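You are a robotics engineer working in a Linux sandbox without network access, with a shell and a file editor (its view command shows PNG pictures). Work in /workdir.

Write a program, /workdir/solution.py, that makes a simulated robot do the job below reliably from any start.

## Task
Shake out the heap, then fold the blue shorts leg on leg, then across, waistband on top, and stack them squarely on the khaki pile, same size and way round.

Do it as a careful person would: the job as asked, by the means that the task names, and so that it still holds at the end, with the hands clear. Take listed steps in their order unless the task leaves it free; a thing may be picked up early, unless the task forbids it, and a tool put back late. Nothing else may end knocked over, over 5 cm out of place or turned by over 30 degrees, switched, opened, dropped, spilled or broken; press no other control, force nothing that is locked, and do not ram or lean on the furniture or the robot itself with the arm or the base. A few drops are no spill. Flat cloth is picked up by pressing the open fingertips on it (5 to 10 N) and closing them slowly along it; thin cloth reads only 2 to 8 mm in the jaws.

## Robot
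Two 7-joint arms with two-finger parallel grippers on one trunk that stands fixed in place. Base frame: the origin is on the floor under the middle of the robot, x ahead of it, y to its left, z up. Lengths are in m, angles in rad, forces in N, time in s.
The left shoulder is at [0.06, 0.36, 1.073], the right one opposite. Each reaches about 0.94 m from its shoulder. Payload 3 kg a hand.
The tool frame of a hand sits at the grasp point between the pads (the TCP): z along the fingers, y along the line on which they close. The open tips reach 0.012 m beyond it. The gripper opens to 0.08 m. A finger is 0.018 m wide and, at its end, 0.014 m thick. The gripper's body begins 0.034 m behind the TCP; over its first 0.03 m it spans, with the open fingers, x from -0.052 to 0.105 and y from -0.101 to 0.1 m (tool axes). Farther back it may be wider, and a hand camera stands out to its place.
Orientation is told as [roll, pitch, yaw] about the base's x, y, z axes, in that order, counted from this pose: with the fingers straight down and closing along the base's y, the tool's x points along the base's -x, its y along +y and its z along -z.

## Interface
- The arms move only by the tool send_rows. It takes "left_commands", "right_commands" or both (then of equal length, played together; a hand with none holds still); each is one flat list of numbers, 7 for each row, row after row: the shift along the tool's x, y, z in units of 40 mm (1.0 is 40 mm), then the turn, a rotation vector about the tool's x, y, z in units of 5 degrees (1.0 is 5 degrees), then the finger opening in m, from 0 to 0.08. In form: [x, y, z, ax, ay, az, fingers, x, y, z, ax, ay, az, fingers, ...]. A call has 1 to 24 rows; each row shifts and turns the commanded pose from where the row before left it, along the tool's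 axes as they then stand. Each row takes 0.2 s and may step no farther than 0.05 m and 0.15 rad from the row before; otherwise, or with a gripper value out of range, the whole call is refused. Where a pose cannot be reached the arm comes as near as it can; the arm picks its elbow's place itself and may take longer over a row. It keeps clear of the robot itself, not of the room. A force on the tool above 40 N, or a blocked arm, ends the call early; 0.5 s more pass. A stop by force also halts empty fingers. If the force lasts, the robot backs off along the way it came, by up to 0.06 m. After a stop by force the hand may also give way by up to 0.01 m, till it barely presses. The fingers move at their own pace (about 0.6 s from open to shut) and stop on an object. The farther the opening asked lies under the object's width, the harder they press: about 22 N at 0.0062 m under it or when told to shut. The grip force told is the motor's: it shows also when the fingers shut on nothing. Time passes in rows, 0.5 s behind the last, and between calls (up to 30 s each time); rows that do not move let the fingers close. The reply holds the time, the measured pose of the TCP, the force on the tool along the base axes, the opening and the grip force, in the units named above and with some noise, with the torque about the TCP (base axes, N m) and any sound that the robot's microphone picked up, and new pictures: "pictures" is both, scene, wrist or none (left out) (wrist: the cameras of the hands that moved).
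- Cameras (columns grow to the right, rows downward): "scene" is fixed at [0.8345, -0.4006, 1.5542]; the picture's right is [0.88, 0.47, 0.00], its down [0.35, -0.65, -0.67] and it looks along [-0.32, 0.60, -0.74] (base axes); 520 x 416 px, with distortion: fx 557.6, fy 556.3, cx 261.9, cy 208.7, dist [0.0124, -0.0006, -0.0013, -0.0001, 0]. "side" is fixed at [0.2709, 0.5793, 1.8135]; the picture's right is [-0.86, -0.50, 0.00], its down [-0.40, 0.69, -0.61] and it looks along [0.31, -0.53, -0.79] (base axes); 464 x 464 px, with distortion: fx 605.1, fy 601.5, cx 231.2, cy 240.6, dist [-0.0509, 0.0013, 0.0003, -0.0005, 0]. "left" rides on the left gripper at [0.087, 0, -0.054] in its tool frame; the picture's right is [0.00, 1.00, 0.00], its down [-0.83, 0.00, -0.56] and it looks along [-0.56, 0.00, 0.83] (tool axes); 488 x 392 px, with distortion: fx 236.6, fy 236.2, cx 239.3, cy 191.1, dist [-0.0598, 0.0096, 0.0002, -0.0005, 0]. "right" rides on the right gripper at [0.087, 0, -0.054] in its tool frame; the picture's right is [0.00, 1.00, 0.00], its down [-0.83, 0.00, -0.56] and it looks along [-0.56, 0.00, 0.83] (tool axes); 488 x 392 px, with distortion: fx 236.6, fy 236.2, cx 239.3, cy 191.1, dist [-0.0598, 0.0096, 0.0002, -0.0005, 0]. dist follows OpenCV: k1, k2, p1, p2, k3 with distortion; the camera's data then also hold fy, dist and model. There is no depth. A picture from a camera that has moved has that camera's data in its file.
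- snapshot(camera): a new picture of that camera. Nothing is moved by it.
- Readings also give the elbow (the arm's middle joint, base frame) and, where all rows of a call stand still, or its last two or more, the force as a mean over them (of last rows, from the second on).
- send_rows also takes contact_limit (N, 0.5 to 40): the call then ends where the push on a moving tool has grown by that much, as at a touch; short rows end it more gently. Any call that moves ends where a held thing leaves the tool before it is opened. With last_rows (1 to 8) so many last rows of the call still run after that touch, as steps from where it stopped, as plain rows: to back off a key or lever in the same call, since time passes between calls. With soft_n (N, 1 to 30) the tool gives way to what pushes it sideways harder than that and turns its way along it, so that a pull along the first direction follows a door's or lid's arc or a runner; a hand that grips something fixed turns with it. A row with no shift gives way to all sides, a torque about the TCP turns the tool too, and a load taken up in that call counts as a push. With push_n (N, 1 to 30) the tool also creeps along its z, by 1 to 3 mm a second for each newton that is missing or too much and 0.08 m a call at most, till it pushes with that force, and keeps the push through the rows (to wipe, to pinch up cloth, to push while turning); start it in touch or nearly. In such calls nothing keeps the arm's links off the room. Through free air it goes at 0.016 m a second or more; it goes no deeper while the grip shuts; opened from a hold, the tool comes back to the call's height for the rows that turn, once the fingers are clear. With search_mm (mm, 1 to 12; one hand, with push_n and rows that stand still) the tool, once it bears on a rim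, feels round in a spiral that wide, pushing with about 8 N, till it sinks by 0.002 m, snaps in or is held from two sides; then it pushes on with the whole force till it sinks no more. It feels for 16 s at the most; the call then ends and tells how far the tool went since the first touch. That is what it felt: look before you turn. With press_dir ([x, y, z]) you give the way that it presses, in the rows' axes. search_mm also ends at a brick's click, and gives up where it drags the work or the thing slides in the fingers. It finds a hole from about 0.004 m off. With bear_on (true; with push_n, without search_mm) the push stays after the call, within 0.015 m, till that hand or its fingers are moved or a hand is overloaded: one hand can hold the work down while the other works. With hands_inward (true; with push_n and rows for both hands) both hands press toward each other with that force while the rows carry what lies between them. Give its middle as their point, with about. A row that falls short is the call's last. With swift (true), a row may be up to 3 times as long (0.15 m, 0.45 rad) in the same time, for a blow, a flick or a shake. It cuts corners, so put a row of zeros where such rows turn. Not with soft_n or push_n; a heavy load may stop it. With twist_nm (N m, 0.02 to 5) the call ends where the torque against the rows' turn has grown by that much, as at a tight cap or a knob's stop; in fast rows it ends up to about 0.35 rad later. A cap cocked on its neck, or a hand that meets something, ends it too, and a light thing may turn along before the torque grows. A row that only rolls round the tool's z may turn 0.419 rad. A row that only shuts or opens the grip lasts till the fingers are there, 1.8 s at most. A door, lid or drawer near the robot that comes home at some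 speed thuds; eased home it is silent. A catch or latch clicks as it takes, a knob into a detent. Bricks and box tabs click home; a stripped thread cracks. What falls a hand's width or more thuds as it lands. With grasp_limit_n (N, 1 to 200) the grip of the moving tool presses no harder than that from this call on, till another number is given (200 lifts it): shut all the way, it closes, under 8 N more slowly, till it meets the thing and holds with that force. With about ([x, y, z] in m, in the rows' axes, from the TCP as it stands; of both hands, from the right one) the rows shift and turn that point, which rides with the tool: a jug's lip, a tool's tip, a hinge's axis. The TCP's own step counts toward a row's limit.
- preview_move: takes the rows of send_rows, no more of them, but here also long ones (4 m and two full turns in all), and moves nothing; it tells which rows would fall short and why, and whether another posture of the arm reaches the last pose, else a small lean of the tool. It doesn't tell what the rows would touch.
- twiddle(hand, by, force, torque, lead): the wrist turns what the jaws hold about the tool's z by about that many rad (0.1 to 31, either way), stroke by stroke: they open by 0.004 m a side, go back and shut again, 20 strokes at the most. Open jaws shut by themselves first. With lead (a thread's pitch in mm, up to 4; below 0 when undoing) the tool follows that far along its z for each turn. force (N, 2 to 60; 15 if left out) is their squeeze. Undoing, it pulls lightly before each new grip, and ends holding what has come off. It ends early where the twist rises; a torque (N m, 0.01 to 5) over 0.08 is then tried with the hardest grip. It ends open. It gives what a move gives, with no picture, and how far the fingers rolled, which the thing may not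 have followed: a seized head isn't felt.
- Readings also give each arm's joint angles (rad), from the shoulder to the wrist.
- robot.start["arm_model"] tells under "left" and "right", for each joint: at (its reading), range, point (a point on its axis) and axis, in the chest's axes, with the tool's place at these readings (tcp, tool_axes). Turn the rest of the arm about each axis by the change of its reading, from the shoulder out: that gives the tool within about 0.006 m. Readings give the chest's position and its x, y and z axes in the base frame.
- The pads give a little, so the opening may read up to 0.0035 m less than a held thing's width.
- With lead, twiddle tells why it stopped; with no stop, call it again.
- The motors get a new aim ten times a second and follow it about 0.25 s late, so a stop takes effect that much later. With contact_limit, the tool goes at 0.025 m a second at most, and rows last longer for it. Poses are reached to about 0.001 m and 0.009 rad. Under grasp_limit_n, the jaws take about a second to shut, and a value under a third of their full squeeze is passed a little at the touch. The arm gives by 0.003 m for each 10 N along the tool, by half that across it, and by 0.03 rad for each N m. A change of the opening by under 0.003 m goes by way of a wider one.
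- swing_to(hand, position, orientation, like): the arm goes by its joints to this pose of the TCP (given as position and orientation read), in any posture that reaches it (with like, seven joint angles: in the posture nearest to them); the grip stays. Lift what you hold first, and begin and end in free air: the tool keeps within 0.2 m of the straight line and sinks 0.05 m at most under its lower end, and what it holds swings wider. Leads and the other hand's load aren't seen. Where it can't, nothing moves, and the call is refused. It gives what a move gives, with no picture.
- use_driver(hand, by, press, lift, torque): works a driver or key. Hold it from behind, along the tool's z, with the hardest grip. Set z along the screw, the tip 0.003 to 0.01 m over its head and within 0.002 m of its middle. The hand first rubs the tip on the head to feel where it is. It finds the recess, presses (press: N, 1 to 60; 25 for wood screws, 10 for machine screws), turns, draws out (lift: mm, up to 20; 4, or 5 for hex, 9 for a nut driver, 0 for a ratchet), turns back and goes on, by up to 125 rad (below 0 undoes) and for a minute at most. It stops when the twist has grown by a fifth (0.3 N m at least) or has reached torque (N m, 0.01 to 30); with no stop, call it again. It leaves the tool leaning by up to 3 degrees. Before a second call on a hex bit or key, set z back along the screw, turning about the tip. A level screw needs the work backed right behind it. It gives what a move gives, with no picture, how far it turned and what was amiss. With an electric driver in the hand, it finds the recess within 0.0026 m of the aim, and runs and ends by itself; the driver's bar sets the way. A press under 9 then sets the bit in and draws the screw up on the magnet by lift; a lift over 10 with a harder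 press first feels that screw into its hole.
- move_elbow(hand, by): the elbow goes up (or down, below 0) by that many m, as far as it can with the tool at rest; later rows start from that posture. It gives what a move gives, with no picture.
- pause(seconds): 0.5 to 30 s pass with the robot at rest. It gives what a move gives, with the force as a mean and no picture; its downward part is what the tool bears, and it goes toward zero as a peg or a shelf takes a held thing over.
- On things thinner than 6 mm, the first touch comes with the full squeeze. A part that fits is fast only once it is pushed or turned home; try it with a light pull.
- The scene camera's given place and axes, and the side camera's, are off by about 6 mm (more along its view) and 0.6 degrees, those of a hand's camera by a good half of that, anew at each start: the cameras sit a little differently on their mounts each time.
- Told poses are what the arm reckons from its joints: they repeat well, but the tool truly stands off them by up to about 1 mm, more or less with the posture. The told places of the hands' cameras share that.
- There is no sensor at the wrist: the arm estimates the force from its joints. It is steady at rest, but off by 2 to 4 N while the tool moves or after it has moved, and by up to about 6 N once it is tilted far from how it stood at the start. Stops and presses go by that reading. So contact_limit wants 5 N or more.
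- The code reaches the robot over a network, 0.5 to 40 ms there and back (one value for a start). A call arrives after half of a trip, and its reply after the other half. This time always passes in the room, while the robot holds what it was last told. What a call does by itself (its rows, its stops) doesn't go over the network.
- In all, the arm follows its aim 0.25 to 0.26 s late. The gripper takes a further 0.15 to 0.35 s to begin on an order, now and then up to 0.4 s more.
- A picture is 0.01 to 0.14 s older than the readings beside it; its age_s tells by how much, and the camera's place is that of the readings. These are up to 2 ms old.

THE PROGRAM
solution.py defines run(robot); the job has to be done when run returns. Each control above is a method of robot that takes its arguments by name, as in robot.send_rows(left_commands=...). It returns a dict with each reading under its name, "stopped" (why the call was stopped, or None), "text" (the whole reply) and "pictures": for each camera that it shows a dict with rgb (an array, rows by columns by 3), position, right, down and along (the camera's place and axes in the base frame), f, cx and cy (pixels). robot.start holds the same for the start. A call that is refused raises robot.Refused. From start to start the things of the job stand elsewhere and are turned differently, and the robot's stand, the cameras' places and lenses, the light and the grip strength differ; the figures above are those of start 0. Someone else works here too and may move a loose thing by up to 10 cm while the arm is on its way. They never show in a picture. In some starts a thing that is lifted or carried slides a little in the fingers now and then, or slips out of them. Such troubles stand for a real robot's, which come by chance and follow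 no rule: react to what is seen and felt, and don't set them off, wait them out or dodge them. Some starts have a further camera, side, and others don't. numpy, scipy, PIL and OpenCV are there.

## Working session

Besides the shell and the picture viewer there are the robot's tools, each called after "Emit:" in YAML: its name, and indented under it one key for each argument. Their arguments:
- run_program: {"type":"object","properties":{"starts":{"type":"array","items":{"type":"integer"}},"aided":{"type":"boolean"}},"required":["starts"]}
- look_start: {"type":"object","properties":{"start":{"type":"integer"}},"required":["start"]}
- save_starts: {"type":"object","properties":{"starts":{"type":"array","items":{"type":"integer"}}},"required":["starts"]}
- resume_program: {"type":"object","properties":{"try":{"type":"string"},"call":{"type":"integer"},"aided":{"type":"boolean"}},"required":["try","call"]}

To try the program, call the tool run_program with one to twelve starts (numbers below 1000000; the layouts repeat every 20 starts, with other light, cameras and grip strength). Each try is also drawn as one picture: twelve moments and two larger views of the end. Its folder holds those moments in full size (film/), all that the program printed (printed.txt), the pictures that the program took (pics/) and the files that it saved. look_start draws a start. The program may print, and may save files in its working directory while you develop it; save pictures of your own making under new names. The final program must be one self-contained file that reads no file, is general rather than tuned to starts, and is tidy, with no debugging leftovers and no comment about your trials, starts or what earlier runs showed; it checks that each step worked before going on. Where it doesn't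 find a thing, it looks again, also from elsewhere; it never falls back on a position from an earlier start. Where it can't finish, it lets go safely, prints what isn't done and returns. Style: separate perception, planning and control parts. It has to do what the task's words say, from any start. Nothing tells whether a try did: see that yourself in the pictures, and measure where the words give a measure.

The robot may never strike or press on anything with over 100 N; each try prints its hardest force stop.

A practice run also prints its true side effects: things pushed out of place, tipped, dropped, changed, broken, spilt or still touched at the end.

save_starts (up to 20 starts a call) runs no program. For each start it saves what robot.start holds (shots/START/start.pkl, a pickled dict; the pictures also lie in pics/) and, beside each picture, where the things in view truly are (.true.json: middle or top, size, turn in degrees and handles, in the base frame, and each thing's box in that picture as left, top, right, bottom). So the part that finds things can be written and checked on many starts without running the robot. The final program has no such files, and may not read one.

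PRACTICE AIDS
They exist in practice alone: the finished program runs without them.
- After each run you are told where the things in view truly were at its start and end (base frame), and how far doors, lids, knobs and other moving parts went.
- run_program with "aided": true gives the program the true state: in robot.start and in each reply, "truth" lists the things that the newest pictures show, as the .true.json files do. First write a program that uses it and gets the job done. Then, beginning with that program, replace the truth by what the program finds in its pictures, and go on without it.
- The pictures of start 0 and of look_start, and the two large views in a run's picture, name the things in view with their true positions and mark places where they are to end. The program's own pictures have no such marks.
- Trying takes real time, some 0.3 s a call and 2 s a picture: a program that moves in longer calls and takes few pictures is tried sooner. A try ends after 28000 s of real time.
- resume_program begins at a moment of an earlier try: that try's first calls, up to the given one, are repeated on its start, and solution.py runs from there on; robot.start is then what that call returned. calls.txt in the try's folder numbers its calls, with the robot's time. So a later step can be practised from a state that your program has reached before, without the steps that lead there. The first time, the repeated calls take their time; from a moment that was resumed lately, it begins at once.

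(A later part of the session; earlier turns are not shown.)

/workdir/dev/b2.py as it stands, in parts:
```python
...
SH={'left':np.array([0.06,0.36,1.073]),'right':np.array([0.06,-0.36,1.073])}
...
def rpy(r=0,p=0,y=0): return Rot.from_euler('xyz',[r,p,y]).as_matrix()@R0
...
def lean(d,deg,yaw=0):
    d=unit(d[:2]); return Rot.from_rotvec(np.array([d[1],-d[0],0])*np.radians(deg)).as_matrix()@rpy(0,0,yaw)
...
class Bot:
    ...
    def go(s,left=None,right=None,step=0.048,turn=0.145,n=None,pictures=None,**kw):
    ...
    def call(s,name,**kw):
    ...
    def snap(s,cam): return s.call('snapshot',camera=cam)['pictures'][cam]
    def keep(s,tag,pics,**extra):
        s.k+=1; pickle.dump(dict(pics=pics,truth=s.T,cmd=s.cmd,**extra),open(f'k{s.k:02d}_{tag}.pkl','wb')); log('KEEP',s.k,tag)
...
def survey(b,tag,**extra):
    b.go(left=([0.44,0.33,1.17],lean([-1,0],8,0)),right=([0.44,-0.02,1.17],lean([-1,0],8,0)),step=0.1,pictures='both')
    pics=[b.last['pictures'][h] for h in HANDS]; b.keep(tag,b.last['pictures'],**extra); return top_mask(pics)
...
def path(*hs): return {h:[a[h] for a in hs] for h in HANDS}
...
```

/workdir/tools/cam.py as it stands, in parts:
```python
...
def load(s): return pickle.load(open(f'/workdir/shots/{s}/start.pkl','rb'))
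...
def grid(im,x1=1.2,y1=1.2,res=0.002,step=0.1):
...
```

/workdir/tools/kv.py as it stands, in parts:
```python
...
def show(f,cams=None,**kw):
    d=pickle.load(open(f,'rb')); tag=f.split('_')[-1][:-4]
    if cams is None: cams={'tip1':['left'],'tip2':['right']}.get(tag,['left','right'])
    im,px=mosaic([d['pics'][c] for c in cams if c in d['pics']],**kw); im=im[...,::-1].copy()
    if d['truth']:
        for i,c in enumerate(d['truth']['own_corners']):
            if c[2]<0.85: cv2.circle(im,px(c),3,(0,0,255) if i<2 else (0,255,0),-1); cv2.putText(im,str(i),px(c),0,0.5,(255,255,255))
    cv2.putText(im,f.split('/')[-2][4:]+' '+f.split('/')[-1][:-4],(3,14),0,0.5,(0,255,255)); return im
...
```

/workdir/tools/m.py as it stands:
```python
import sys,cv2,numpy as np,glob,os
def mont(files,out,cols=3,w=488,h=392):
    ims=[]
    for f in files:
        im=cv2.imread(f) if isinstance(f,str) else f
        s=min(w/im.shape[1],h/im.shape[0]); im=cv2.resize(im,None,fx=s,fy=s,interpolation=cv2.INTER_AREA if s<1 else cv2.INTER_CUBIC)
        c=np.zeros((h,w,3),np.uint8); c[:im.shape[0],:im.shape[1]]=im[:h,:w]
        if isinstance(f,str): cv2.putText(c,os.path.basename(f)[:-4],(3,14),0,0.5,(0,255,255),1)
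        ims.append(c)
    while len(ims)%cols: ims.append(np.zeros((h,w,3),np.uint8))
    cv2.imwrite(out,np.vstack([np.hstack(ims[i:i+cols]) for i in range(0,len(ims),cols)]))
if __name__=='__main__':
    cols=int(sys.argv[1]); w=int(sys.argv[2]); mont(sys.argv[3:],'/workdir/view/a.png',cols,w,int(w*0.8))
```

```bash
cd /workdir/runs; cat > ../tools/pp.py <<'E'
import sys,glob,json,numpy as np,cv2
sys.path.insert(0,'/workdir/tools')
from m import mont
# close-up wrist pictures (camera below z=0.85)
ims=[]
for r in sys.argv[1:]:
  for d in sorted(glob.glob('/workdir/runs/'+r)):
    k=0
    for f in sorted(glob.glob(d+'/pics/*_[lr]*.json')):
        if 'true' in f: continue
        if json.load(open(f))['position'][2]<0.86 and k<2:
            im=cv2.imread(f[:-4]+'png')[110:,90:400].copy(); cv2.putText(im,d.split('/')[-1][4:]+' '+f.split('/')[-1][:-5],(3,14),0,0.5,(0,255,255)); ims.append(im); k+=1
mont(ims,'/workdir/view/a.png',6,310,282)
E
python3 ../tools/pp.py '005_start*'; for s in 0 1 3 10 11 13; do echo == $s; grep '^#' 005_start$s/log.txt | awk '{printf "%s:%s/%s/%s ",$1,$7,$11,$18}' | cut -c1-900; echo; done
```

```text
== 0
#1:1.1/g0.0799/g0.0799 #2:3.2/g0.0799/g0.0799 #3:6.1/g0.0799/g0.0076 #4:9.1/g0.0799/g0.0068 #5:12.2/g0.0799/g0.0068 #6:14.8/g0.0601/g0.0068 #7:23.1/g0.0054/g0.0068 #8:28.0/g0.0032/g0.0796 #9:31.3/g0.0032/g0.0796 #10:33.5/g0.0032/g0.0598 #11:43.3/g0.0032/g0.0061 #12:46.1/g0.0032/g0.0022 #13:48.1/g0.0032/g0.0022 #14:50.1/g0.0032/g0.0022 #15:54.2/g0.0032/g0.0022 #16:56.7/g0.0799/g0.0799 #17:59.2/g0.0799/g0.0799 #18:63.1/g0.05/g0.05 #19:67.5/g0.004/g0.0068 #20:68.5/g0.004/g0.0058 #21:71.4/g0.0036/g0.0047 #22:73.7/g0.0036/g0.0047 #23:78.5/g0.0036/g0.0047 #24:83.0/g0.004/g0.005 #25:86.4/g0.0799/g0.0799 #26:88.2/g0.0799/g0.0799 #27:91.3/g0.05/g0.05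 #28:92.0/g0.05/g0.05 #29:93.9/g0.0/g0.0 #30:95.7/g0.0/g0.0 #31:98.4/g0.0/g0.0 #32:101.4/g0.0/g0.0 #33:106.5/g0.0/g0.0 #34:113.2/g0.0796/g0.0799 #35:115.5/g0.0796/g0.0799 

== 1
#1:1.2/g0.0801/g0.0801 #2:3.0/g0.0801/g0.0801 #3:8.9/g0.0801/g0.0078 #4:12.7/g0.0801/g0.007 #5:15.0/g0.0801/g0.007 #6:17.1/g0.0601/g0.007 #7:21.4/g0.0034/g0.007 #8:26.3/g0.0034/g0.0801 #9:29.6/g0.0034/g0.0801 #10:32.0/g0.0034/g0.0601 #11:36.4/g0.0034/g0.0029 #12:38.8/g0.0034/g0.0029 #13:42.2/g0.0034/g0.0029 #14:44.1/g0.0034/g0.0029 #15:48.2/g0.0034/g0.0029 #16:51.4/g0.0796/g0.0798 #17:54.0/g0.0796/g0.0798 #18:58.1/g0.0497/g0.0499 #19:62.7/g0.0039/g0.0044 #20:65.7/g0.0039/g0.0039 #21:67.2/g0.0039/g0.0039 #22:69.4/g0.0039/g0.0039 #23:72.4/g0.0039/g0.0039 #24:77.8/g0.0039/g0.0042 #25:80.7/g0.0798/g0.0801 #26:83.7/g0.0798/g0.0801 

== 3
#1:1.9/g0.0799/g0.0799 #2:4.7/g0.0799/g0.0799 #3:8.0/g0.0799/g0.0076 #4:11.1/g0.0799/g0.0069 #5:14.2/g0.0799/g0.0069 #6:16.6/g0.0601/g0.0069 #7:25.3/g0.007/g0.0069 #8:29.9/g0.0042/g0.0797 #9:32.5/g0.0041/g0.0797 #10:34.7/g0.0041/g0.0596 #11:38.5/g0.0041/g0.0021 #12:40.4/g0.0041/g0.0021 #13:41.5/g0.0041/g0.0021 #14:43.5/g0.0041/g0.0022 #15:47.6/g0.0043/g0.0022 #16:50.4/g0.0798/g0.0798 #17:52.9/g0.0798/g0.0798 #18:56.2/g0.0498/g0.0498 #19:65.3/g0.0094/g0.0083 #20:67.6/g0.0091/g0.0048 #21:69.1/g0.0091/g0.0048 #22:71.4/g0.0074/g0.0048 #23:74.5/g0.0073/g0.0048 #24:79.2/g0.007/g0.0048 #25:82.1/g0.0799/g0.0797 #26:84.7/g0.0799/g0.0797 

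== 10
#1:2.1/g0.08/g0.08 #2:4.7/g0.08/g0.08 #3:8.9/g0.08/g0.0071 #4:12.6/g0.08/g0.0069 #5:15.0/g0.08/g0.0069 #6:17.0/g0.06/g0.0069 #7:21.3/g0.0032/g0.0069 #8:26.0/g0.003/g0.0798 #9:29.3/g0.0028/g0.0798 #10:31.4/g0.0028/g0.0598 #11:36.0/g0.0028/g0.0035 #12:38.5/g0.0028/g0.0035 #13:41.7/g0.0028/g0.0035 #14:43.6/g0.0028/g0.0035 #15:47.7/g0.003/g0.0037 #16:50.5/g0.08/g0.0798 #17:53.2/g0.08/g0.0798 #18:56.0/g0.0499/g0.0499 #19:68.9/g0.0037/g0.0051 #20:70.8/g0.0035/g0.0048 #21:72.3/g0.0032/g0.0048 #22:74.4/g0.0035/g0.0048 #23:77.4/g0.0032/g0.0048 #24:82.7/g0.0035/g0.0048 #25:85.3/g0.08/g0.08 #26:88.1/g0.08/g0.08 

== 11
#1:1.9/g0.0799/g0.0799 #2:4.5/g0.0799/g0.0799 #3:9.3/g0.0799/g0.004 #4:13.1/g0.0799/g0.004 #5:16.1/g0.0799/g0.004 #6:18.5/g0.0601/g0.004 #7:27.1/g0.0072/g0.004 #8:31.7/g0.0061/g0.0799 #9:35.0/g0.004/g0.0799 #10:37.6/g0.004/g0.0601 #11:43.0/g0.004/g0.0043 #12:44.9/g0.004/g0.0043 #13:46.9/g0.004/g0.0043 #14:48.8/g0.004/g0.0043 #15:52.9/g0.004/g0.0043 #16:56.3/g0.0799/g0.0796 #17:58.8/g0.0799/g0.0796 #18:62.0/g0.05/g0.0497 #19:70.2/g0.0065/g0.0047 #20:72.4/g0.005/g0.0043 #21:74.6/g0.005/g0.0043 #22:77.3/g0.005/g0.0043 #23:81.6/g0.005/g0.0043 #24:86.1/g0.005/g0.0047 #25:88.7/g0.0799/g0.0799 #26:90.5/g0.0799/g0.0799 #27:94.3/g0.0497/g0.05 #28:95.1/g0.0497/g0.05 #29:97.1/g0.0/g0.0 #30:98.9/g0.0/g0.0 #31:101.6/g0.0/g0.0 #32:104.6/g0.0/g0.0 #33:109.8/g0.0/g0.0 #34:112.4/g0.0799/g0.0796 #35:115.2/g0.0799/g0.0796 

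== 13
#1:1.1/g0.0799/g0.0799 #2:3.2/g0.0799/g0.0799 #3:9.1/g0.0799/g0.0076 #4:12.8/g0.0799/g0.0072 #5:15.9/g0.0799/g0.0072 #6:18.1/g0.0598/g0.0072 #7:26.2/g0.0068/g0.0072 #8:30.6/g0.0061/g0.0799 #9:33.9/g0.0061/g0.0799 #10:36.6/g0.0061/g0.0598 #11:41.3/g0.0061/g0.0029 #12:43.3/g0.0061/g0.0025 #13:45.4/g0.0061/g0.0025 #14:47.3/g0.0061/g0.0025 #15:51.4/g0.0061/g0.0025 #16:53.9/g0.0799/g0.0796 #17:55.8/g0.0799/g0.0796 #18:58.8/g0.05/g0.0497 #19:66.9/g0.0068/g0.0036 #20:67.8/g0.0065/g0.0036 #21:69.9/g0.0065/g0.0036 #22:72.2/g0.0065/g0.0036 #23:76.9/g0.0065/g0.0036 #24:81.4/g0.0065/g0.0036 #25:83.4/g0.0799/g0.0799 #26:85.2/g0.0799/g0.0799 #27:88.2/g0.05/g0.0497 #28:96.9/g0.0072/g0.0065 #29:99.1/g0.0061/g0.0047 #30:101.6/g0.0043/g0.0047 #31:102.7/g0.0043/g0.0047 #32:105.1/g0.0043/g0.0047 #33:109.4/g0.0043/g0.0047 #34:114.5/g0.0799/g0.0799 #35:116.5/g0.0799/g0.0799 
```

View /workdir/view/a.png

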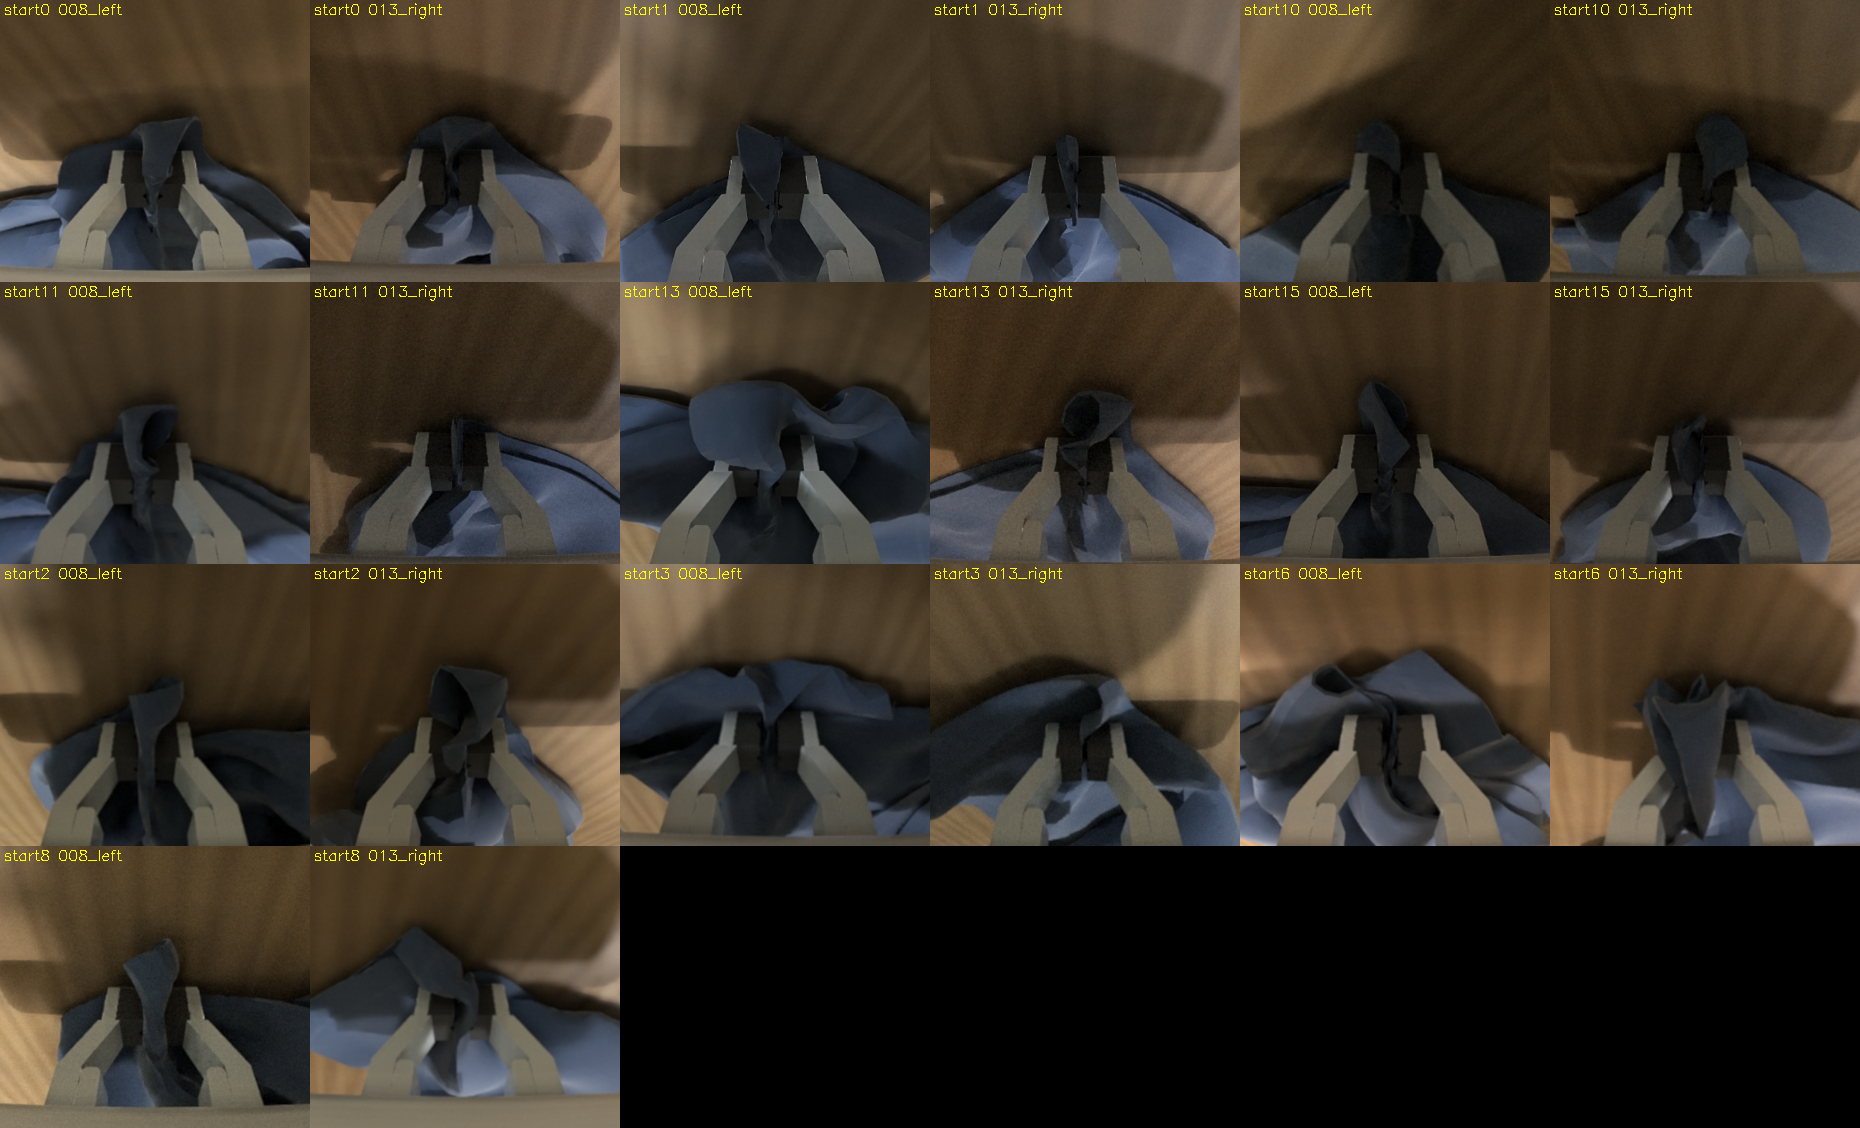

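```bash
cd /workdir/tools; python3 - <<'E'
from kv import *
ims=[]
for s in (10,3):
    f=f'/workdir/runs/005_start{s}/k07_flat.pkl'
    im=show(f,x0=0.26,x1=0.86,y0=-0.22,y1=0.52,res=0.001)
    ims.append(grid(im,0.86,0.52,0.001,0.1))
d=pickle.load(open('/workdir/runs/005_start10/k07_flat.pkl','rb'));e=pickle.load(open('/workdir/runs/005_start3/k07_flat.pkl','rb'))
mont(ims+[d['pics']['scene'][...,::-1] if False else d['pics']['scene']['rgb'][...,::-1],e['pics']['scene']['rgb'][...,::-1]],'/workdir/view/a.png',2,740,600)
E
grep -v KEEP ../runs/005_start10/log.txt | tail -22 | cut -c1-200
```

```text
{'left': (array([0.41506498, 0.32412529]), np.float64(-1.5592026433734465)), 'right': (array([0.41556923, 0.01502611]), np.float64(1.582390010216347))}
#18 send 9r real 6 t 56.0 L[0.4149, 0.3263, 0.7661] g0.0499 F[-0.8, 0.8, 1.9] R[0.4144, 0.0134, 0.7668] g0.0499 F[2.0, 1.3, 0.4]
   T [[0.764, 0.515, 0.76], [0.752, -0.169, 0.753], [0.396, -0.005, 0.755], [0.393, 0.339, 0.761]] neck [0.395, 0.175, 0.757] open 0.68 top 0.783 c [0.601, 0.174, 0.757]
#19 send 9r real 94 t 68.9 L[0.4153, 0.3253, 0.7651] g0.0037 F[-1.4, 1.5, 5.3] R[0.4143, 0.0139, 0.7655] g0.0051 F[1.7, 1.2, 6.0]
   T [[0.764, 0.514, 0.759], [0.756, -0.165, 0.754], [0.409, -0.002, 0.756], [0.415, 0.338, 0.763]] neck [0.382, 0.173, 0.752] open 0.68 top 0.783 c [0.592, 0.174, 0.756]
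#20 send 2r real 16 t 70.8 L[0.3848, 0.3257, 0.9128] g0.0035 F[-0.3, -0.6, -1.9] R[0.3846, 0.0138, 0.9133] g0.0048 F[1.1, 3.0, -2.3]
   T [[0.712, 0.479, 0.758], [0.686, -0.14, 0.752], [0.381, -0.003, 0.904], [0.384, 0.338, 0.911]] neck [0.331, 0.17, 0.887] open 0.57 top 0.924 c [0.511, 0.175, 0.791]
#21 send 5r real 16 t 72.3 L[0.4201, 0.2849, 1.2685] g0.0032 F[0.3, 0.7, -2.6] R[0.4225, -0.004, 1.2691] g0.0048 F[0.7, 2.1, -0.4]
   T [[0.472, 0.367, 0.823], [0.495, -0.04, 0.809], [0.419, -0.021, 1.26], [0.419, 0.298, 1.267]] neck [0.369, 0.142, 1.209] open 0.15 top 1.279 c [0.433, 0.147, 1.045]
#22 send 2r real 14 t 74.4 L[0.4206, 0.3153, 1.2689] g0.0035 F[-0.7, -1.4, -1.9] R[0.4223, -0.0344, 1.2697] g0.0048 F[1.0, 4.4, -2.1]
    | stopped in row 2 (left hand): the force on the tool changed by as much as was asked; the commanded pose now lies on the row's line, as far along as the tool got
   T [[0.454, 0.414, 0.824], [0.449, -0.098, 0.807], [0.419, -0.051, 1.26], [0.419, 0.328, 1.267]] neck [0.407, 0.142, 1.275] open 0.1 top 1.279 c [0.421, 0.149, 1.053]
    off left [ 0.0006 -0.0247 -0.0011] 0.007
    off right [ 0.0023  0.0256 -0.0003] 0.005
#23 send 5r real 17 t 77.4 L[0.4196, 0.3107, 1.2708] g0.0032 F[-0.6, 0.0, -1.3] R[0.4199, -0.0304, 1.2699] g0.0048 F[2.4, 1.4, -0.7]
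   T [[0.514, 0.406, 0.834], [0.526, -0.095, 0.818], [0.417, -0.047, 1.261], [0.419, 0.323, 1.269]] neck [0.391, 0.143, 1.255] open 0.15 top 1.281 c [0.442, 0.149, 1.053]
#24 send 19r real 42 t 82.7 L[0.7604, 0.3094, 0.7761] g0.0035 F[-0.8, 1.4, 0.1] R[0.7597, -0.0307, 0.7757] g0.0048 F[0.2, 0.4, 1.3]
   T [[0.347, 0.45, 0.756], [0.325, -0.15, 0.76], [0.759, -0.046, 0.766], [0.76, 0.322, 0.775]] neck [0.789, 0.141, 0.78] open 0.89 top 0.788 c [0.568, 0.149, 0.755]
#25 send 4r real 20 t 85.3 L[0.7605, 0.3092, 0.8951] g0.08 F[-0.8, 0.6, 1.0] R[0.7603, -0.0313, 0.8949] g0.08 F[1.2, 1.4, -0.5]
   T [[0.348, 0.45, 0.756], [0.325, -0.15, 0.76], [0.778, -0.048, 0.769], [0.784, 0.319, 0.772]] neck [0.801, 0.142, 0.755] open 0.93 top 0.781 c [0.569, 0.149, 0.754]
#26 send 6r real 5 t 88.1 L[0.4399, 0.3303, 1.1701] g0.08 F[-0.1, 1.1, -1.5] R[0.441, -0.0219, 1.1696] g0.08 F[2.4, 0.2, 0.2]
   T [[0.348, 0.45, 0.756], [0.325, -0.15, 0.76], [0.778, -0.048, 0.769], [0.784, 0.319, 0.772]] neck [0.801, 0.142, 0.755] open 0.93 top 0.781 c [0.569, 0.149, 0.754]
```

View /workdir/view/a.png

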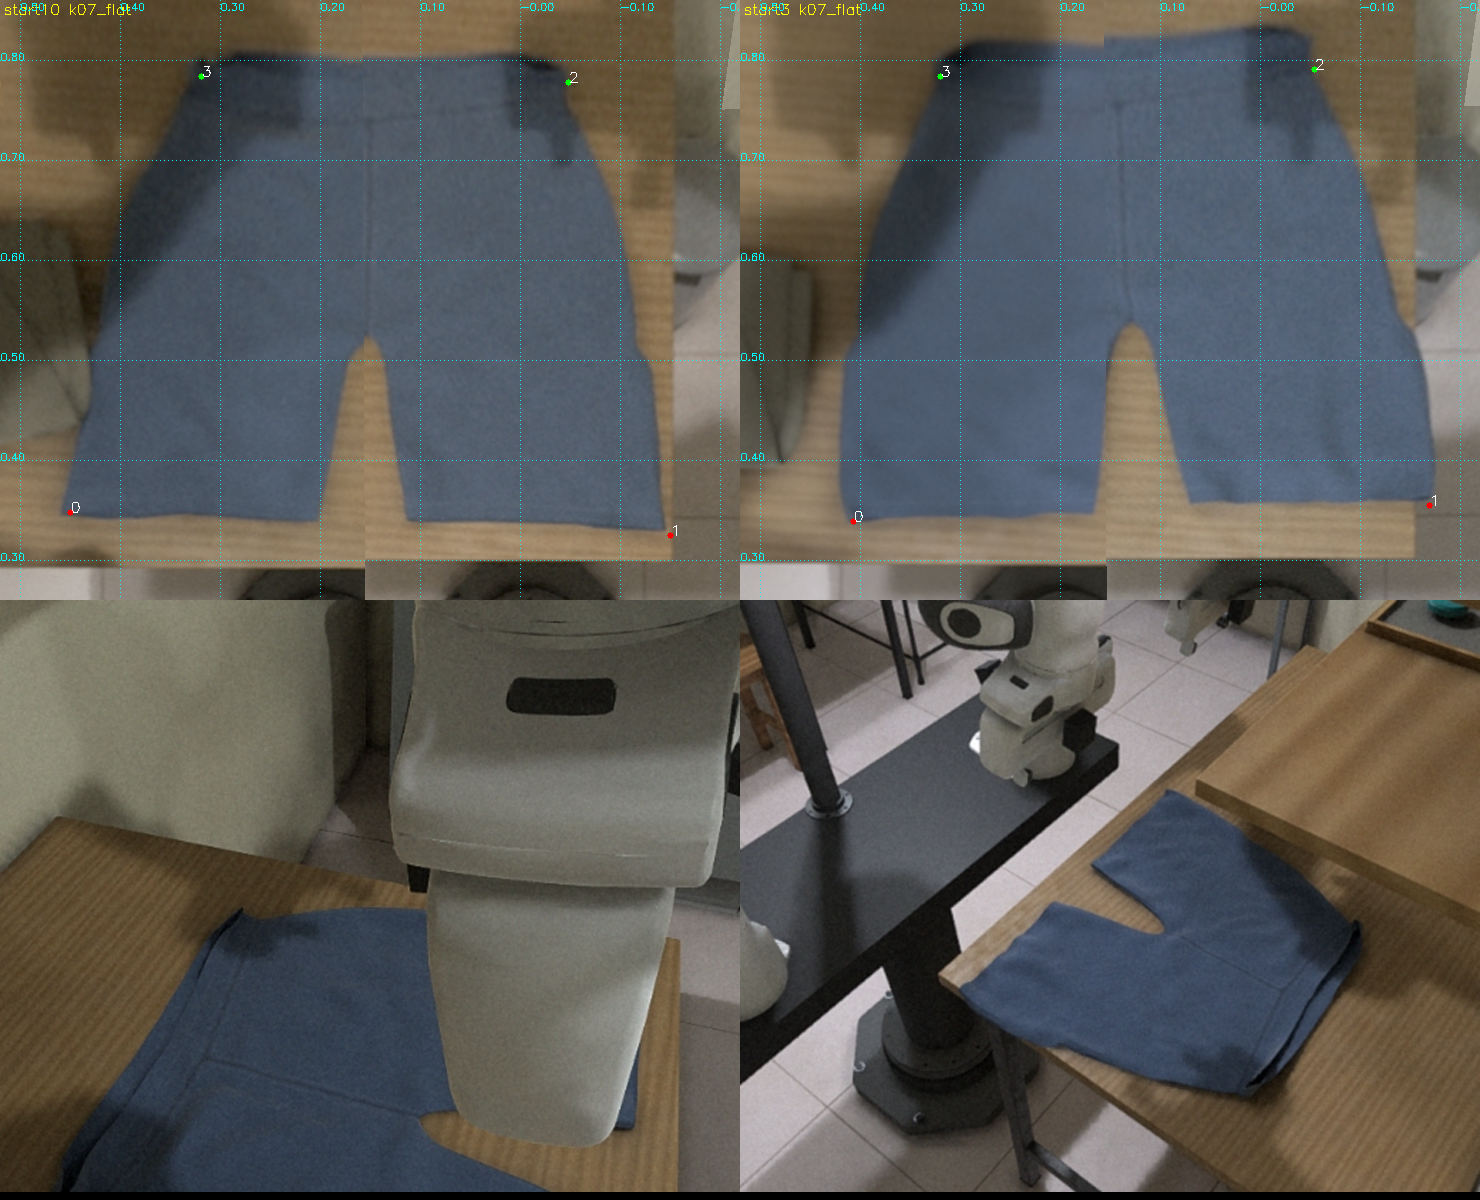

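```bash
cd /workdir; cat >> dev/b2.py <<'E'
def level_pose(h,p,yaw,margin=0.775):
    """leans about the closing axis only, as much as reach needs"""
    v=np.array(p[:2])-SH[h][:2]; r=np.linalg.norm(v); ax=rpy(0,0,yaw)[:2,0]; c=ax@v/r
    need=max(0,r-margin); deg=min(42,np.degrees(np.arcsin(min(1,need/0.17/max(abs(c),0.3)))))
    return lean(ax*np.sign(c),deg,yaw)
def pinch2(b,G,pictures=None,push=6):
    """G[h]=(xy,yaw,opening,shift,layers_z)"""
    P={};R={}
    for h,g in G.items():
        R[h]=level_pose(h,g[0],g[1]); P[h]=np.array([g[0][0],g[0][1],TZ+g[4]+0.0145])-R[h][:,2]*np.array([1,1,0])*0.012
    b.go(**{h:[(P[h]+[0,0,0.07],R[h],G[h][2]),(P[h]+[0,0,0.02],),(P[h]+[0,0,0.005],),(P[h],)] for h in G},step=0.08)
    N=5
    return b.go(**{h:[(None,)]*2+[(P[h]+np.r_[g[3],0]*i/N,None,g[2]*(1-i/N)) for i in range(1,N+1)] for h,g in G.items()},push_n=push,pictures=pictures)
def arc(S,E,H,n):
    s=(1-np.cos(np.linspace(0,PI,n+1)[1:]))/2
    return [S+(E-S)*t+[0,0,H*np.sin(PI*t)**0.8 if t<1 else 0] for t in s],s
def slerp(A,B,t): return A@Rot.from_rotvec(Rot.from_matrix(A.T@B).as_rotvec()*t).as_matrix()
def close_look(b,tag,h,pts_,z=1.0):
    pics={}
    for i,c in enumerate(pts_):
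        b.go(**{h:([c[0],c[1],z],lean([-1,0],20,0))},step=0.1,pictures='both'); pics[f'{h}{i}']=b.last['pictures'][h]; pics[f'scene{i}']=b.last['pictures']['scene']
    b.keep(tag,pics)
E
cat > solution.py <<'E'
import sys,os
sys.path.insert(0,'/workdir/dev')
from b2 import *
def run(robot):
    b=Bot(robot)
    C=np.array([[0.348, 0.45], [0.325, -0.15], [0.778, -0.048], [0.784, 0.319]])
    pinch2(b,{'left':([0.765,0.315],0,0.05,[0,-0.02],0.002),'right':([0.36,0.42],PI/2,0.05,[0.02,0],0.002)},pictures='both')
    b.snap('side')
    S={h:b.cmd[h][0] for h in HANDS}
    E={'left':np.array([0.762,-0.025,TZ+0.03]),'right':np.array([0.365,-0.125,TZ+0.03])}
    RE={'left':lean([1,0],20,0),'right':lean([0,1],40,PI/2)}
    W={}
    for h in HANDS:
        p,s=arc(S[h],E[h],0.36*np.linalg.norm(E[h]-S[h]),16); W[h]=[(q,slerp(b.cmd[h][1],RE[h],t)) for q,t in zip(p,s)]
    b.go(**{h:W[h][:8] for h in HANDS},step=0.08,pictures='both'); b.snap('side')
    b.go(**{h:W[h][8:] for h in HANDS},step=0.08,pictures='both'); b.snap('side')
    b.go(**{h:[(None,None,0.035),(E[h]+[0,-0.025,0.01],),(E[h]+[0,-0.04,0.1],None,0.08)] for h in HANDS})
    survey(b,'half'); b.snap('side')
E
```

```text
(no output)
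```

Emit:
resume_program:
  try: "005_start10"
  call: 26
  aided: true

```text
start 10: the program ran to its end; ended at 103 s after 10 calls; force stops 0; side effects: none; picture: runs/006_start10/film.png
truly, at the start (base frame, m): blue work shorts middle [0.553, 0.125, 0.781], its own corners (two of the hem, then the upper outer ends) [[0.506, 0.145, 0.752], [0.521, 0.015, 0.751], [0.637, 0.006, 0.755], [0.652, 0.162, 0.752]], the middle of its top edge [0.58, 0.049, 0.752], 19% lying open
truly, at the end (base frame, m): blue work shorts middle [0.567, -0.005, 0.758], its own corners (two of the hem, then the upper outer ends) [[0.342, -0.096, 0.765], [0.328, -0.156, 0.757], [0.778, -0.051, 0.765], [0.791, -0.058, 0.779]], the middle of its top edge [0.805, 0.115, 0.77], 45% lying open
```

```bash
cd /workdir/runs; d=$(ls -d 0* | tail -1); echo $d; cat $d/log.txt | cut -c1-200; ls $d/pics/*.png | xargs -n1 basename | tr '\n' ' '
```

```text
006_start10
   T [[0.348, 0.45, 0.756], [0.325, -0.15, 0.76], [0.778, -0.048, 0.769], [0.784, 0.319, 0.772]] neck [0.801, 0.142, 0.755] open 0.93 top 0.781 c [0.569, 0.149, 0.754]
#1 send 10r real 6 t 90.7 L[0.7648, 0.3143, 0.7663] g0.0499 F[-1.1, -0.4, 0.4] R[0.3621, 0.4157, 0.7674] g0.0499 F[2.3, 2.0, 2.9]
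   T [[0.348, 0.449, 0.758], [0.325, -0.15, 0.76], [0.778, -0.048, 0.769], [0.787, 0.318, 0.771]] neck [0.801, 0.142, 0.755] open 0.93 top 0.778 c [0.569, 0.149, 0.754]
#2 send 7r real 17 t 92.7 L[0.7656, 0.2946, 0.7649] g0.0055 F[0.9, 3.7, 5.7] R[0.3833, 0.4177, 0.7676] g0.0057 F[2.4, -0.3, 7.3]
   T [[0.365, 0.446, 0.752], [0.325, -0.15, 0.76], [0.778, -0.048, 0.768], [0.789, 0.305, 0.774]] neck [0.802, 0.142, 0.754] open 0.9 top 0.779 c [0.57, 0.147, 0.754]
    off right [0.0033 0.0023 0.0011] 0.005
#3 snap 0r real 2 t 92.7 L[0.7656, 0.2946, 0.7649] g0.0055 F[0.9, 3.7, 5.7] R[0.3833, 0.4177, 0.7676] g0.0057 F[2.4, -0.3, 7.3]
   T [[0.365, 0.446, 0.752], [0.325, -0.15, 0.76], [0.778, -0.048, 0.768], [0.789, 0.305, 0.774]] neck [0.802, 0.142, 0.754] open 0.9 top 0.779 c [0.57, 0.147, 0.754]
#4 send 8r real 28 t 95.3 L[0.7626, 0.1317, 0.8846] g0.0046 F[-1.0, 0.6, 0.8] R[0.3719, 0.1454, 0.966] g0.0035 F[1.9, 0.4, 0.4]
   T [[0.36, 0.172, 0.959], [0.325, -0.15, 0.76], [0.778, -0.048, 0.768], [0.784, 0.139, 0.899]] neck [0.808, 0.133, 0.752] open 0.55 top 0.974 c [0.568, 0.075, 0.798]
    off left [-0.0012 -0.0031 -0.0022] 0.008
    off right [-0.0023 -0.0013 -0.0028] 0.01
#5 snap 0r real 1 t 95.3 L[0.7626, 0.1317, 0.8846] g0.0046 F[-1.0, 0.6, 0.8] R[0.3719, 0.1454, 0.966] g0.0035 F[1.9, 0.4, 0.4]
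   T [[0.36, 0.172, 0.959], [0.325, -0.15, 0.76], [0.778, -0.048, 0.768], [0.785, 0.139, 0.899]] neck [0.808, 0.133, 0.752] open 0.55 top 0.974 c [0.568, 0.075, 0.798]
#6 send 8r real 30 t 97.5 L[0.759, -0.0281, 0.7772] g0.0046 F[-3.7, 0.7, 1.2] R[0.3629, -0.1263, 0.7797] g0.0035 F[7.2, 3.9, 4.2]
   T [[0.35, -0.099, 0.777], [0.328, -0.156, 0.758], [0.778, -0.05, 0.765], [0.778, -0.021, 0.796]] neck [0.805, 0.115, 0.77] open 0.45 top 0.8 c [0.566, -0.004, 0.758]
    off left [-0.003  -0.0031 -0.0028] 0.006
#7 snap 0r real 1 t 97.5 L[0.759, -0.0281, 0.7772] g0.0046 F[-3.7, 0.7, 1.2] R[0.3629, -0.1263, 0.7797] g0.0035 F[7.2, 3.9, 4.2]
   T [[0.35, -0.099, 0.777], [0.328, -0.156, 0.758], [0.778, -0.05, 0.765], [0.778, -0.021, 0.796]] neck [0.805, 0.115, 0.77] open 0.45 top 0.8 c [0.566, -0.005, 0.758]
#8 send 4r real 31 t 101.1 L[0.7608, -0.0665, 0.8788] g0.08 F[0.3, 0.2, -0.7] R[0.3597, -0.1655, 0.8801] g0.08 F[1.6, 1.2, -1.1]
   T [[0.342, -0.096, 0.765], [0.328, -0.156, 0.757], [0.778, -0.051, 0.765], [0.791, -0.058, 0.779]] neck [0.805, 0.115, 0.77] open 0.45 top 0.791 c [0.567, -0.005, 0.758]
    off right [-0.0053 -0.0005  0.0001] 0.004
#9 send 6r real 5 t 103.1 L[0.4382, 0.329, 1.1689] g0.08 F[-0.5, 1.3, -0.2] R[0.4344, -0.0178, 1.1702] g0.08 F[1.3, 0.9, 0.6]
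   T [[0.342, -0.096, 0.765], [0.328, -0.156, 0.757], [0.778, -0.051, 0.765], [0.791, -0.058, 0.779]] neck [0.805, 0.115, 0.77] open 0.45 top 0.791 c [0.567, -0.005, 0.758]
    off right [-0.0056  0.0022  0.0002] 0.009
KEEP 1 half
#10 snap 0r real 1 t 103.1 L[0.4382, 0.329, 1.1689] g0.08 F[-0.5, 1.3, -0.2] R[0.4344, -0.0178, 1.1702] g0.08 F[1.3, 0.9, 0.6]
   T [[0.342, -0.096, 0.765], [0.328, -0.156, 0.757], [0.778, -0.051, 0.765], [0.791, -0.058, 0.779]] neck [0.805, 0.115, 0.77] open 0.45 top 0.791 c [0.567, -0.005, 0.758]
038_left.png 038_right.png 038_scene.png 040_left.png 040_right.png 040_scene.png 041_side.png 042_left.png 042_right.png 042_scene.png 043_side.png 044_left.png 044_right.png 044_scene.png 045_side.png 047_left.png 047_right.png 047_scene.png 048_side.png 
```

```bash
cd /workdir/tools; python3 - <<'E'
from kv import *
d='/workdir/runs/006_start10/'
im=show(d+'k01_half.pkl',x0=0.26,x1=0.86,y0=-0.3,y1=0.42,res=0.001)
mont([d+'pics/041_side.png',d+'pics/043_side.png',d+'pics/045_side.png',d+'pics/048_side.png',d+'pics/047_scene.png',grid(im,0.86,0.42,0.001,0.1)],'/workdir/view/a.png',3,560,464)
E
```

```text
(no output)
```

View /workdir/view/a.png

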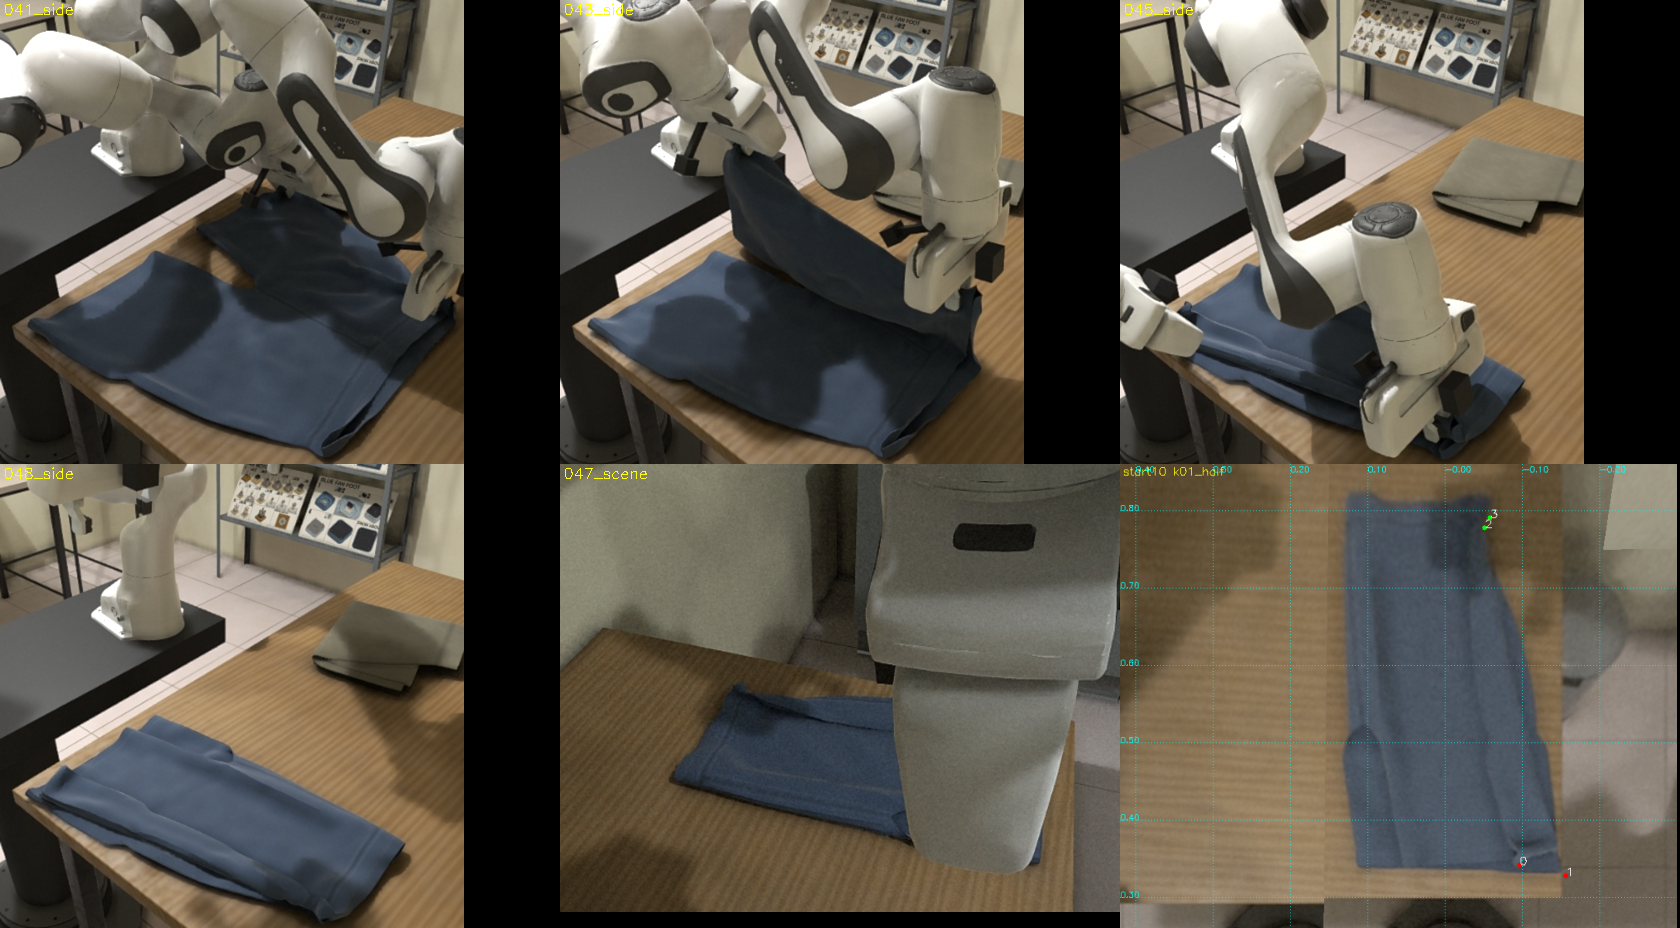

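```bash
cd /workdir; tail -3 runs/006_start10/calls.txt; cat > solution.py <<'E'
import sys,os
sys.path.insert(0,'/workdir/dev')
from b2 import *
def run(robot):
    b=Bot(robot)
    b.go(right=([0.40,-0.38,1.05],rpy()),left=([0.6,0.1,1.0],rpy(0,0,0)),step=0.1)
    # one hand across the waistband edge
    pinch2(b,{'left':([0.785,0.02],-PI/2,0.06,[-0.02,0],0.006)},pictures='both'); b.snap('side')
    R=rpy(0,0,-PI/2); p=b.cmd['left'][0]
    b.go(left=[([0.70,0.05,0.88],R),([0.55,0.08,1.05],),([0.50,0.12,1.27],)],right=[(None,),(None,),([0.5,-0.33,1.05],lean([0,1],25,PI/2))],step=0.06,pictures='both'); b.snap('side')
    b.go(left=[([0.50,0.12,1.33],),([0.50,0.12,1.23],),([0.50,0.12,1.33],),([0.50,0.12,1.23],),([0.58,0.12,1.25],)],step=0.12)
    b.call('pause',seconds=0.6); b.snap('right'); b.snap('side')
    b.go(left=[([0.60,0.12,1.19],),([0.415,0.12,1.025],),([0.69,0.12,0.79],lean([1,0],-25,-PI/2))],right=[([0.42,-0.36,1.1],rpy())],step=0.03,pictures='both'); b.snap('side')
    p=b.cmd['left'][0]
    b.go(left=[(None,None,0.04),(p+[0.03,0,0.01],),(p+[0.04,0,0.1],None,0.08)])
    survey(b,'pack'); b.snap('side')
E
```

```text
34 101.1 s send_rows
35 103.1 s send_rows
36 103.3 s snapshot
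```

Emit:
resume_program:
  try: "006_start10"
  call: 35
  aided: true

```text
start 10: the program ran to its end; ended at 130 s after 16 calls; force stops 0; side effects: none; picture: runs/007_start10/film.png
truly, at the start (base frame, m): blue work shorts middle [0.553, 0.125, 0.781], its own corners (two of the hem, then the upper outer ends) [[0.506, 0.145, 0.752], [0.521, 0.015, 0.751], [0.637, 0.006, 0.755], [0.652, 0.162, 0.752]], the middle of its top edge [0.58, 0.049, 0.752], 19% lying open
truly, at the end (base frame, m): blue work shorts middle [0.585, 0.129, 0.78], its own corners (two of the hem, then the upper outer ends) [[0.522, 0.08, 0.758], [0.585, 0.112, 0.751], [0.636, 0.065, 0.782], [0.652, 0.045, 0.755]], the middle of its top edge [0.677, 0.151, 0.751], 17% lying open
```

```bash
cd /workdir/runs; d=$(ls -d 0* | tail -1); echo $d; awk '/snap/{s=1;next} s&&/^   T/{s=0;next} {print}' $d/log.txt | cut -c1-200; cat > ../tools/sv.py <<'E'
from kv import *
d=sorted(glob.glob('/workdir/runs/[0-9]*'))[-1]+'/' if len(sys.argv)<3 else '/workdir/runs/'+sys.argv[2]+'/'
fs=[f for c in sys.argv[1].split(',') for f in sorted(glob.glob(d+f'pics/*_{c}.png'))]
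ims=[grid(show(f,x0=0.26,x1=0.86,y0=-0.25,y1=0.8,res=0.0015),0.86,0.8,0.0015,0.1) for f in sorted(glob.glob(d+'k*.pkl'))]
mont(fs+ims,'/workdir/view/a.png',4,480,400)
E
cd ../tools; python3 sv.py side,right
```

```text
007_start10
   T [[0.342, -0.096, 0.765], [0.328, -0.156, 0.757], [0.778, -0.051, 0.765], [0.791, -0.058, 0.779]] neck [0.805, 0.115, 0.77] open 0.45 top 0.791 c [0.567, -0.005, 0.758]
#1 send 4r real 4 t 105.2 L[0.6013, 0.1006, 0.9998] g0.08 F[-0.5, -0.2, 0.2] R[0.4014, -0.38, 1.0487] g0.08 F[0.8, 1.0, 1.8]
   T [[0.342, -0.096, 0.765], [0.328, -0.156, 0.757], [0.778, -0.051, 0.765], [0.791, -0.058, 0.779]] neck [0.805, 0.115, 0.77] open 0.45 top 0.791 c [0.567, -0.005, 0.758]
#2 send 9r real 17 t 108.3 L[0.7853, 0.0237, 0.77] g0.06 F[-0.6, 1.1, 2.1] R[0.4011, -0.3798, 1.0489] g0.08 F[0.1, 1.1, 1.5]
   T [[0.342, -0.096, 0.765], [0.328, -0.156, 0.757], [0.778, -0.051, 0.765], [0.791, -0.058, 0.779]] neck [0.804, 0.114, 0.771] open 0.45 top 0.791 c [0.567, -0.005, 0.758]
#3 send 7r real 16 t 110.2 L[0.7669, 0.0231, 0.77] g0.0069 F[1.4, 2.0, 4.6] R[0.4011, -0.3799, 1.0489] g0.08 F[1.1, 1.0, 1.8]
   T [[0.346, -0.092, 0.765], [0.329, -0.155, 0.757], [0.778, -0.053, 0.764], [0.796, -0.055, 0.776]] neck [0.807, 0.103, 0.77] open 0.44 top 0.79 c [0.569, -0.006, 0.758]
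#5 send 13r real 28 t 114.1 L[0.4997, 0.1189, 1.2697] g0.0046 F[-0.4, 1.3, -3.1] R[0.5004, -0.3319, 1.0491] g0.08 F[0.7, 1.4, 2.4]
   T [[0.458, 0.07, 0.788], [0.503, 0.099, 0.754], [0.527, 0.072, 1.215], [0.549, 0.065, 1.236]] neck [0.562, 0.135, 1.249] open 0.09 top 1.283 c [0.503, 0.125, 1.029]
#7 send 5r real 13 t 115.9 L[0.5797, 0.1179, 1.2492] g0.0046 F[-0.8, -0.1, -2.7] R[0.5006, -0.3319, 1.049] g0.08 F[1.9, -2.1, 1.0]
   T [[0.575, 0.085, 0.763], [0.597, 0.099, 0.757], [0.616, 0.074, 1.199], [0.627, 0.062, 1.215]] neck [0.644, 0.135, 1.223] open 0.08 top 1.263 c [0.601, 0.126, 1.009]
#8 paus 0r real 6 t 117.0 L[0.579, 0.1189, 1.2497] g0.0046 F[-0.8, 0.5, -2.4] R[0.5006, -0.3323, 1.0489] g0.08 F[2.4, -1.8, 1.0]
   T [[0.526, 0.088, 0.767], [0.579, 0.113, 0.751], [0.605, 0.068, 1.197], [0.622, 0.059, 1.212]] neck [0.642, 0.133, 1.224] open 0.09 top 1.264 c [0.582, 0.122, 1.009]
#11 send 24r real 35 t 123.0 L[0.4775, 0.1205, 0.9707] g0.0046 F[-1.3, -0.2, -0.7] R[0.4212, -0.3607, 1.0987] g0.08 F[-1.2, -1.2, 0.1]
   T [[0.508, 0.079, 0.758], [0.579, 0.114, 0.751], [0.499, 0.074, 0.912], [0.518, 0.065, 0.927]] neck [0.535, 0.137, 0.935] open 0.15 top 0.985 c [0.51, 0.126, 0.816]
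#12 send 10r real 20 t 125.6 L[0.6886, 0.1206, 0.7902] g0.0046 F[-1.8, 0.0, 0.3] R[0.4207, -0.3611, 1.0987] g0.08 F[-0.8, 0.5, 0.9]
   T [[0.523, 0.08, 0.76], [0.585, 0.111, 0.751], [0.64, 0.065, 0.778], [0.662, 0.045, 0.756]] neck [0.681, 0.151, 0.751] open 0.16 top 0.828 c [0.588, 0.128, 0.781]
#14 send 4r real 10 t 127.3 L[0.7288, 0.1202, 0.89] g0.0796 F[-0.9, 0.5, -1.0] R[0.421, -0.3612, 1.0985] g0.08 F[-1.7, 0.0, 0.7]
   T [[0.522, 0.08, 0.758], [0.585, 0.111, 0.751], [0.636, 0.065, 0.782], [0.652, 0.045, 0.755]] neck [0.677, 0.151, 0.751] open 0.17 top 0.825 c [0.585, 0.129, 0.78]
#15 send 6r real 7 t 130.3 L[0.4396, 0.3299, 1.1706] g0.0796 F[-0.9, 1.3, 0.6] R[0.4421, -0.0237, 1.1701] g0.08 F[2.0, 1.0, 1.6]
   T [[0.522, 0.08, 0.758], [0.585, 0.112, 0.751], [0.636, 0.065, 0.782], [0.652, 0.045, 0.755]] neck [0.677, 0.151, 0.751] open 0.17 top 0.825 c [0.585, 0.129, 0.78]
    off right [ 0.0021 -0.0037  0.0001] 0.005
KEEP 1 pack
```

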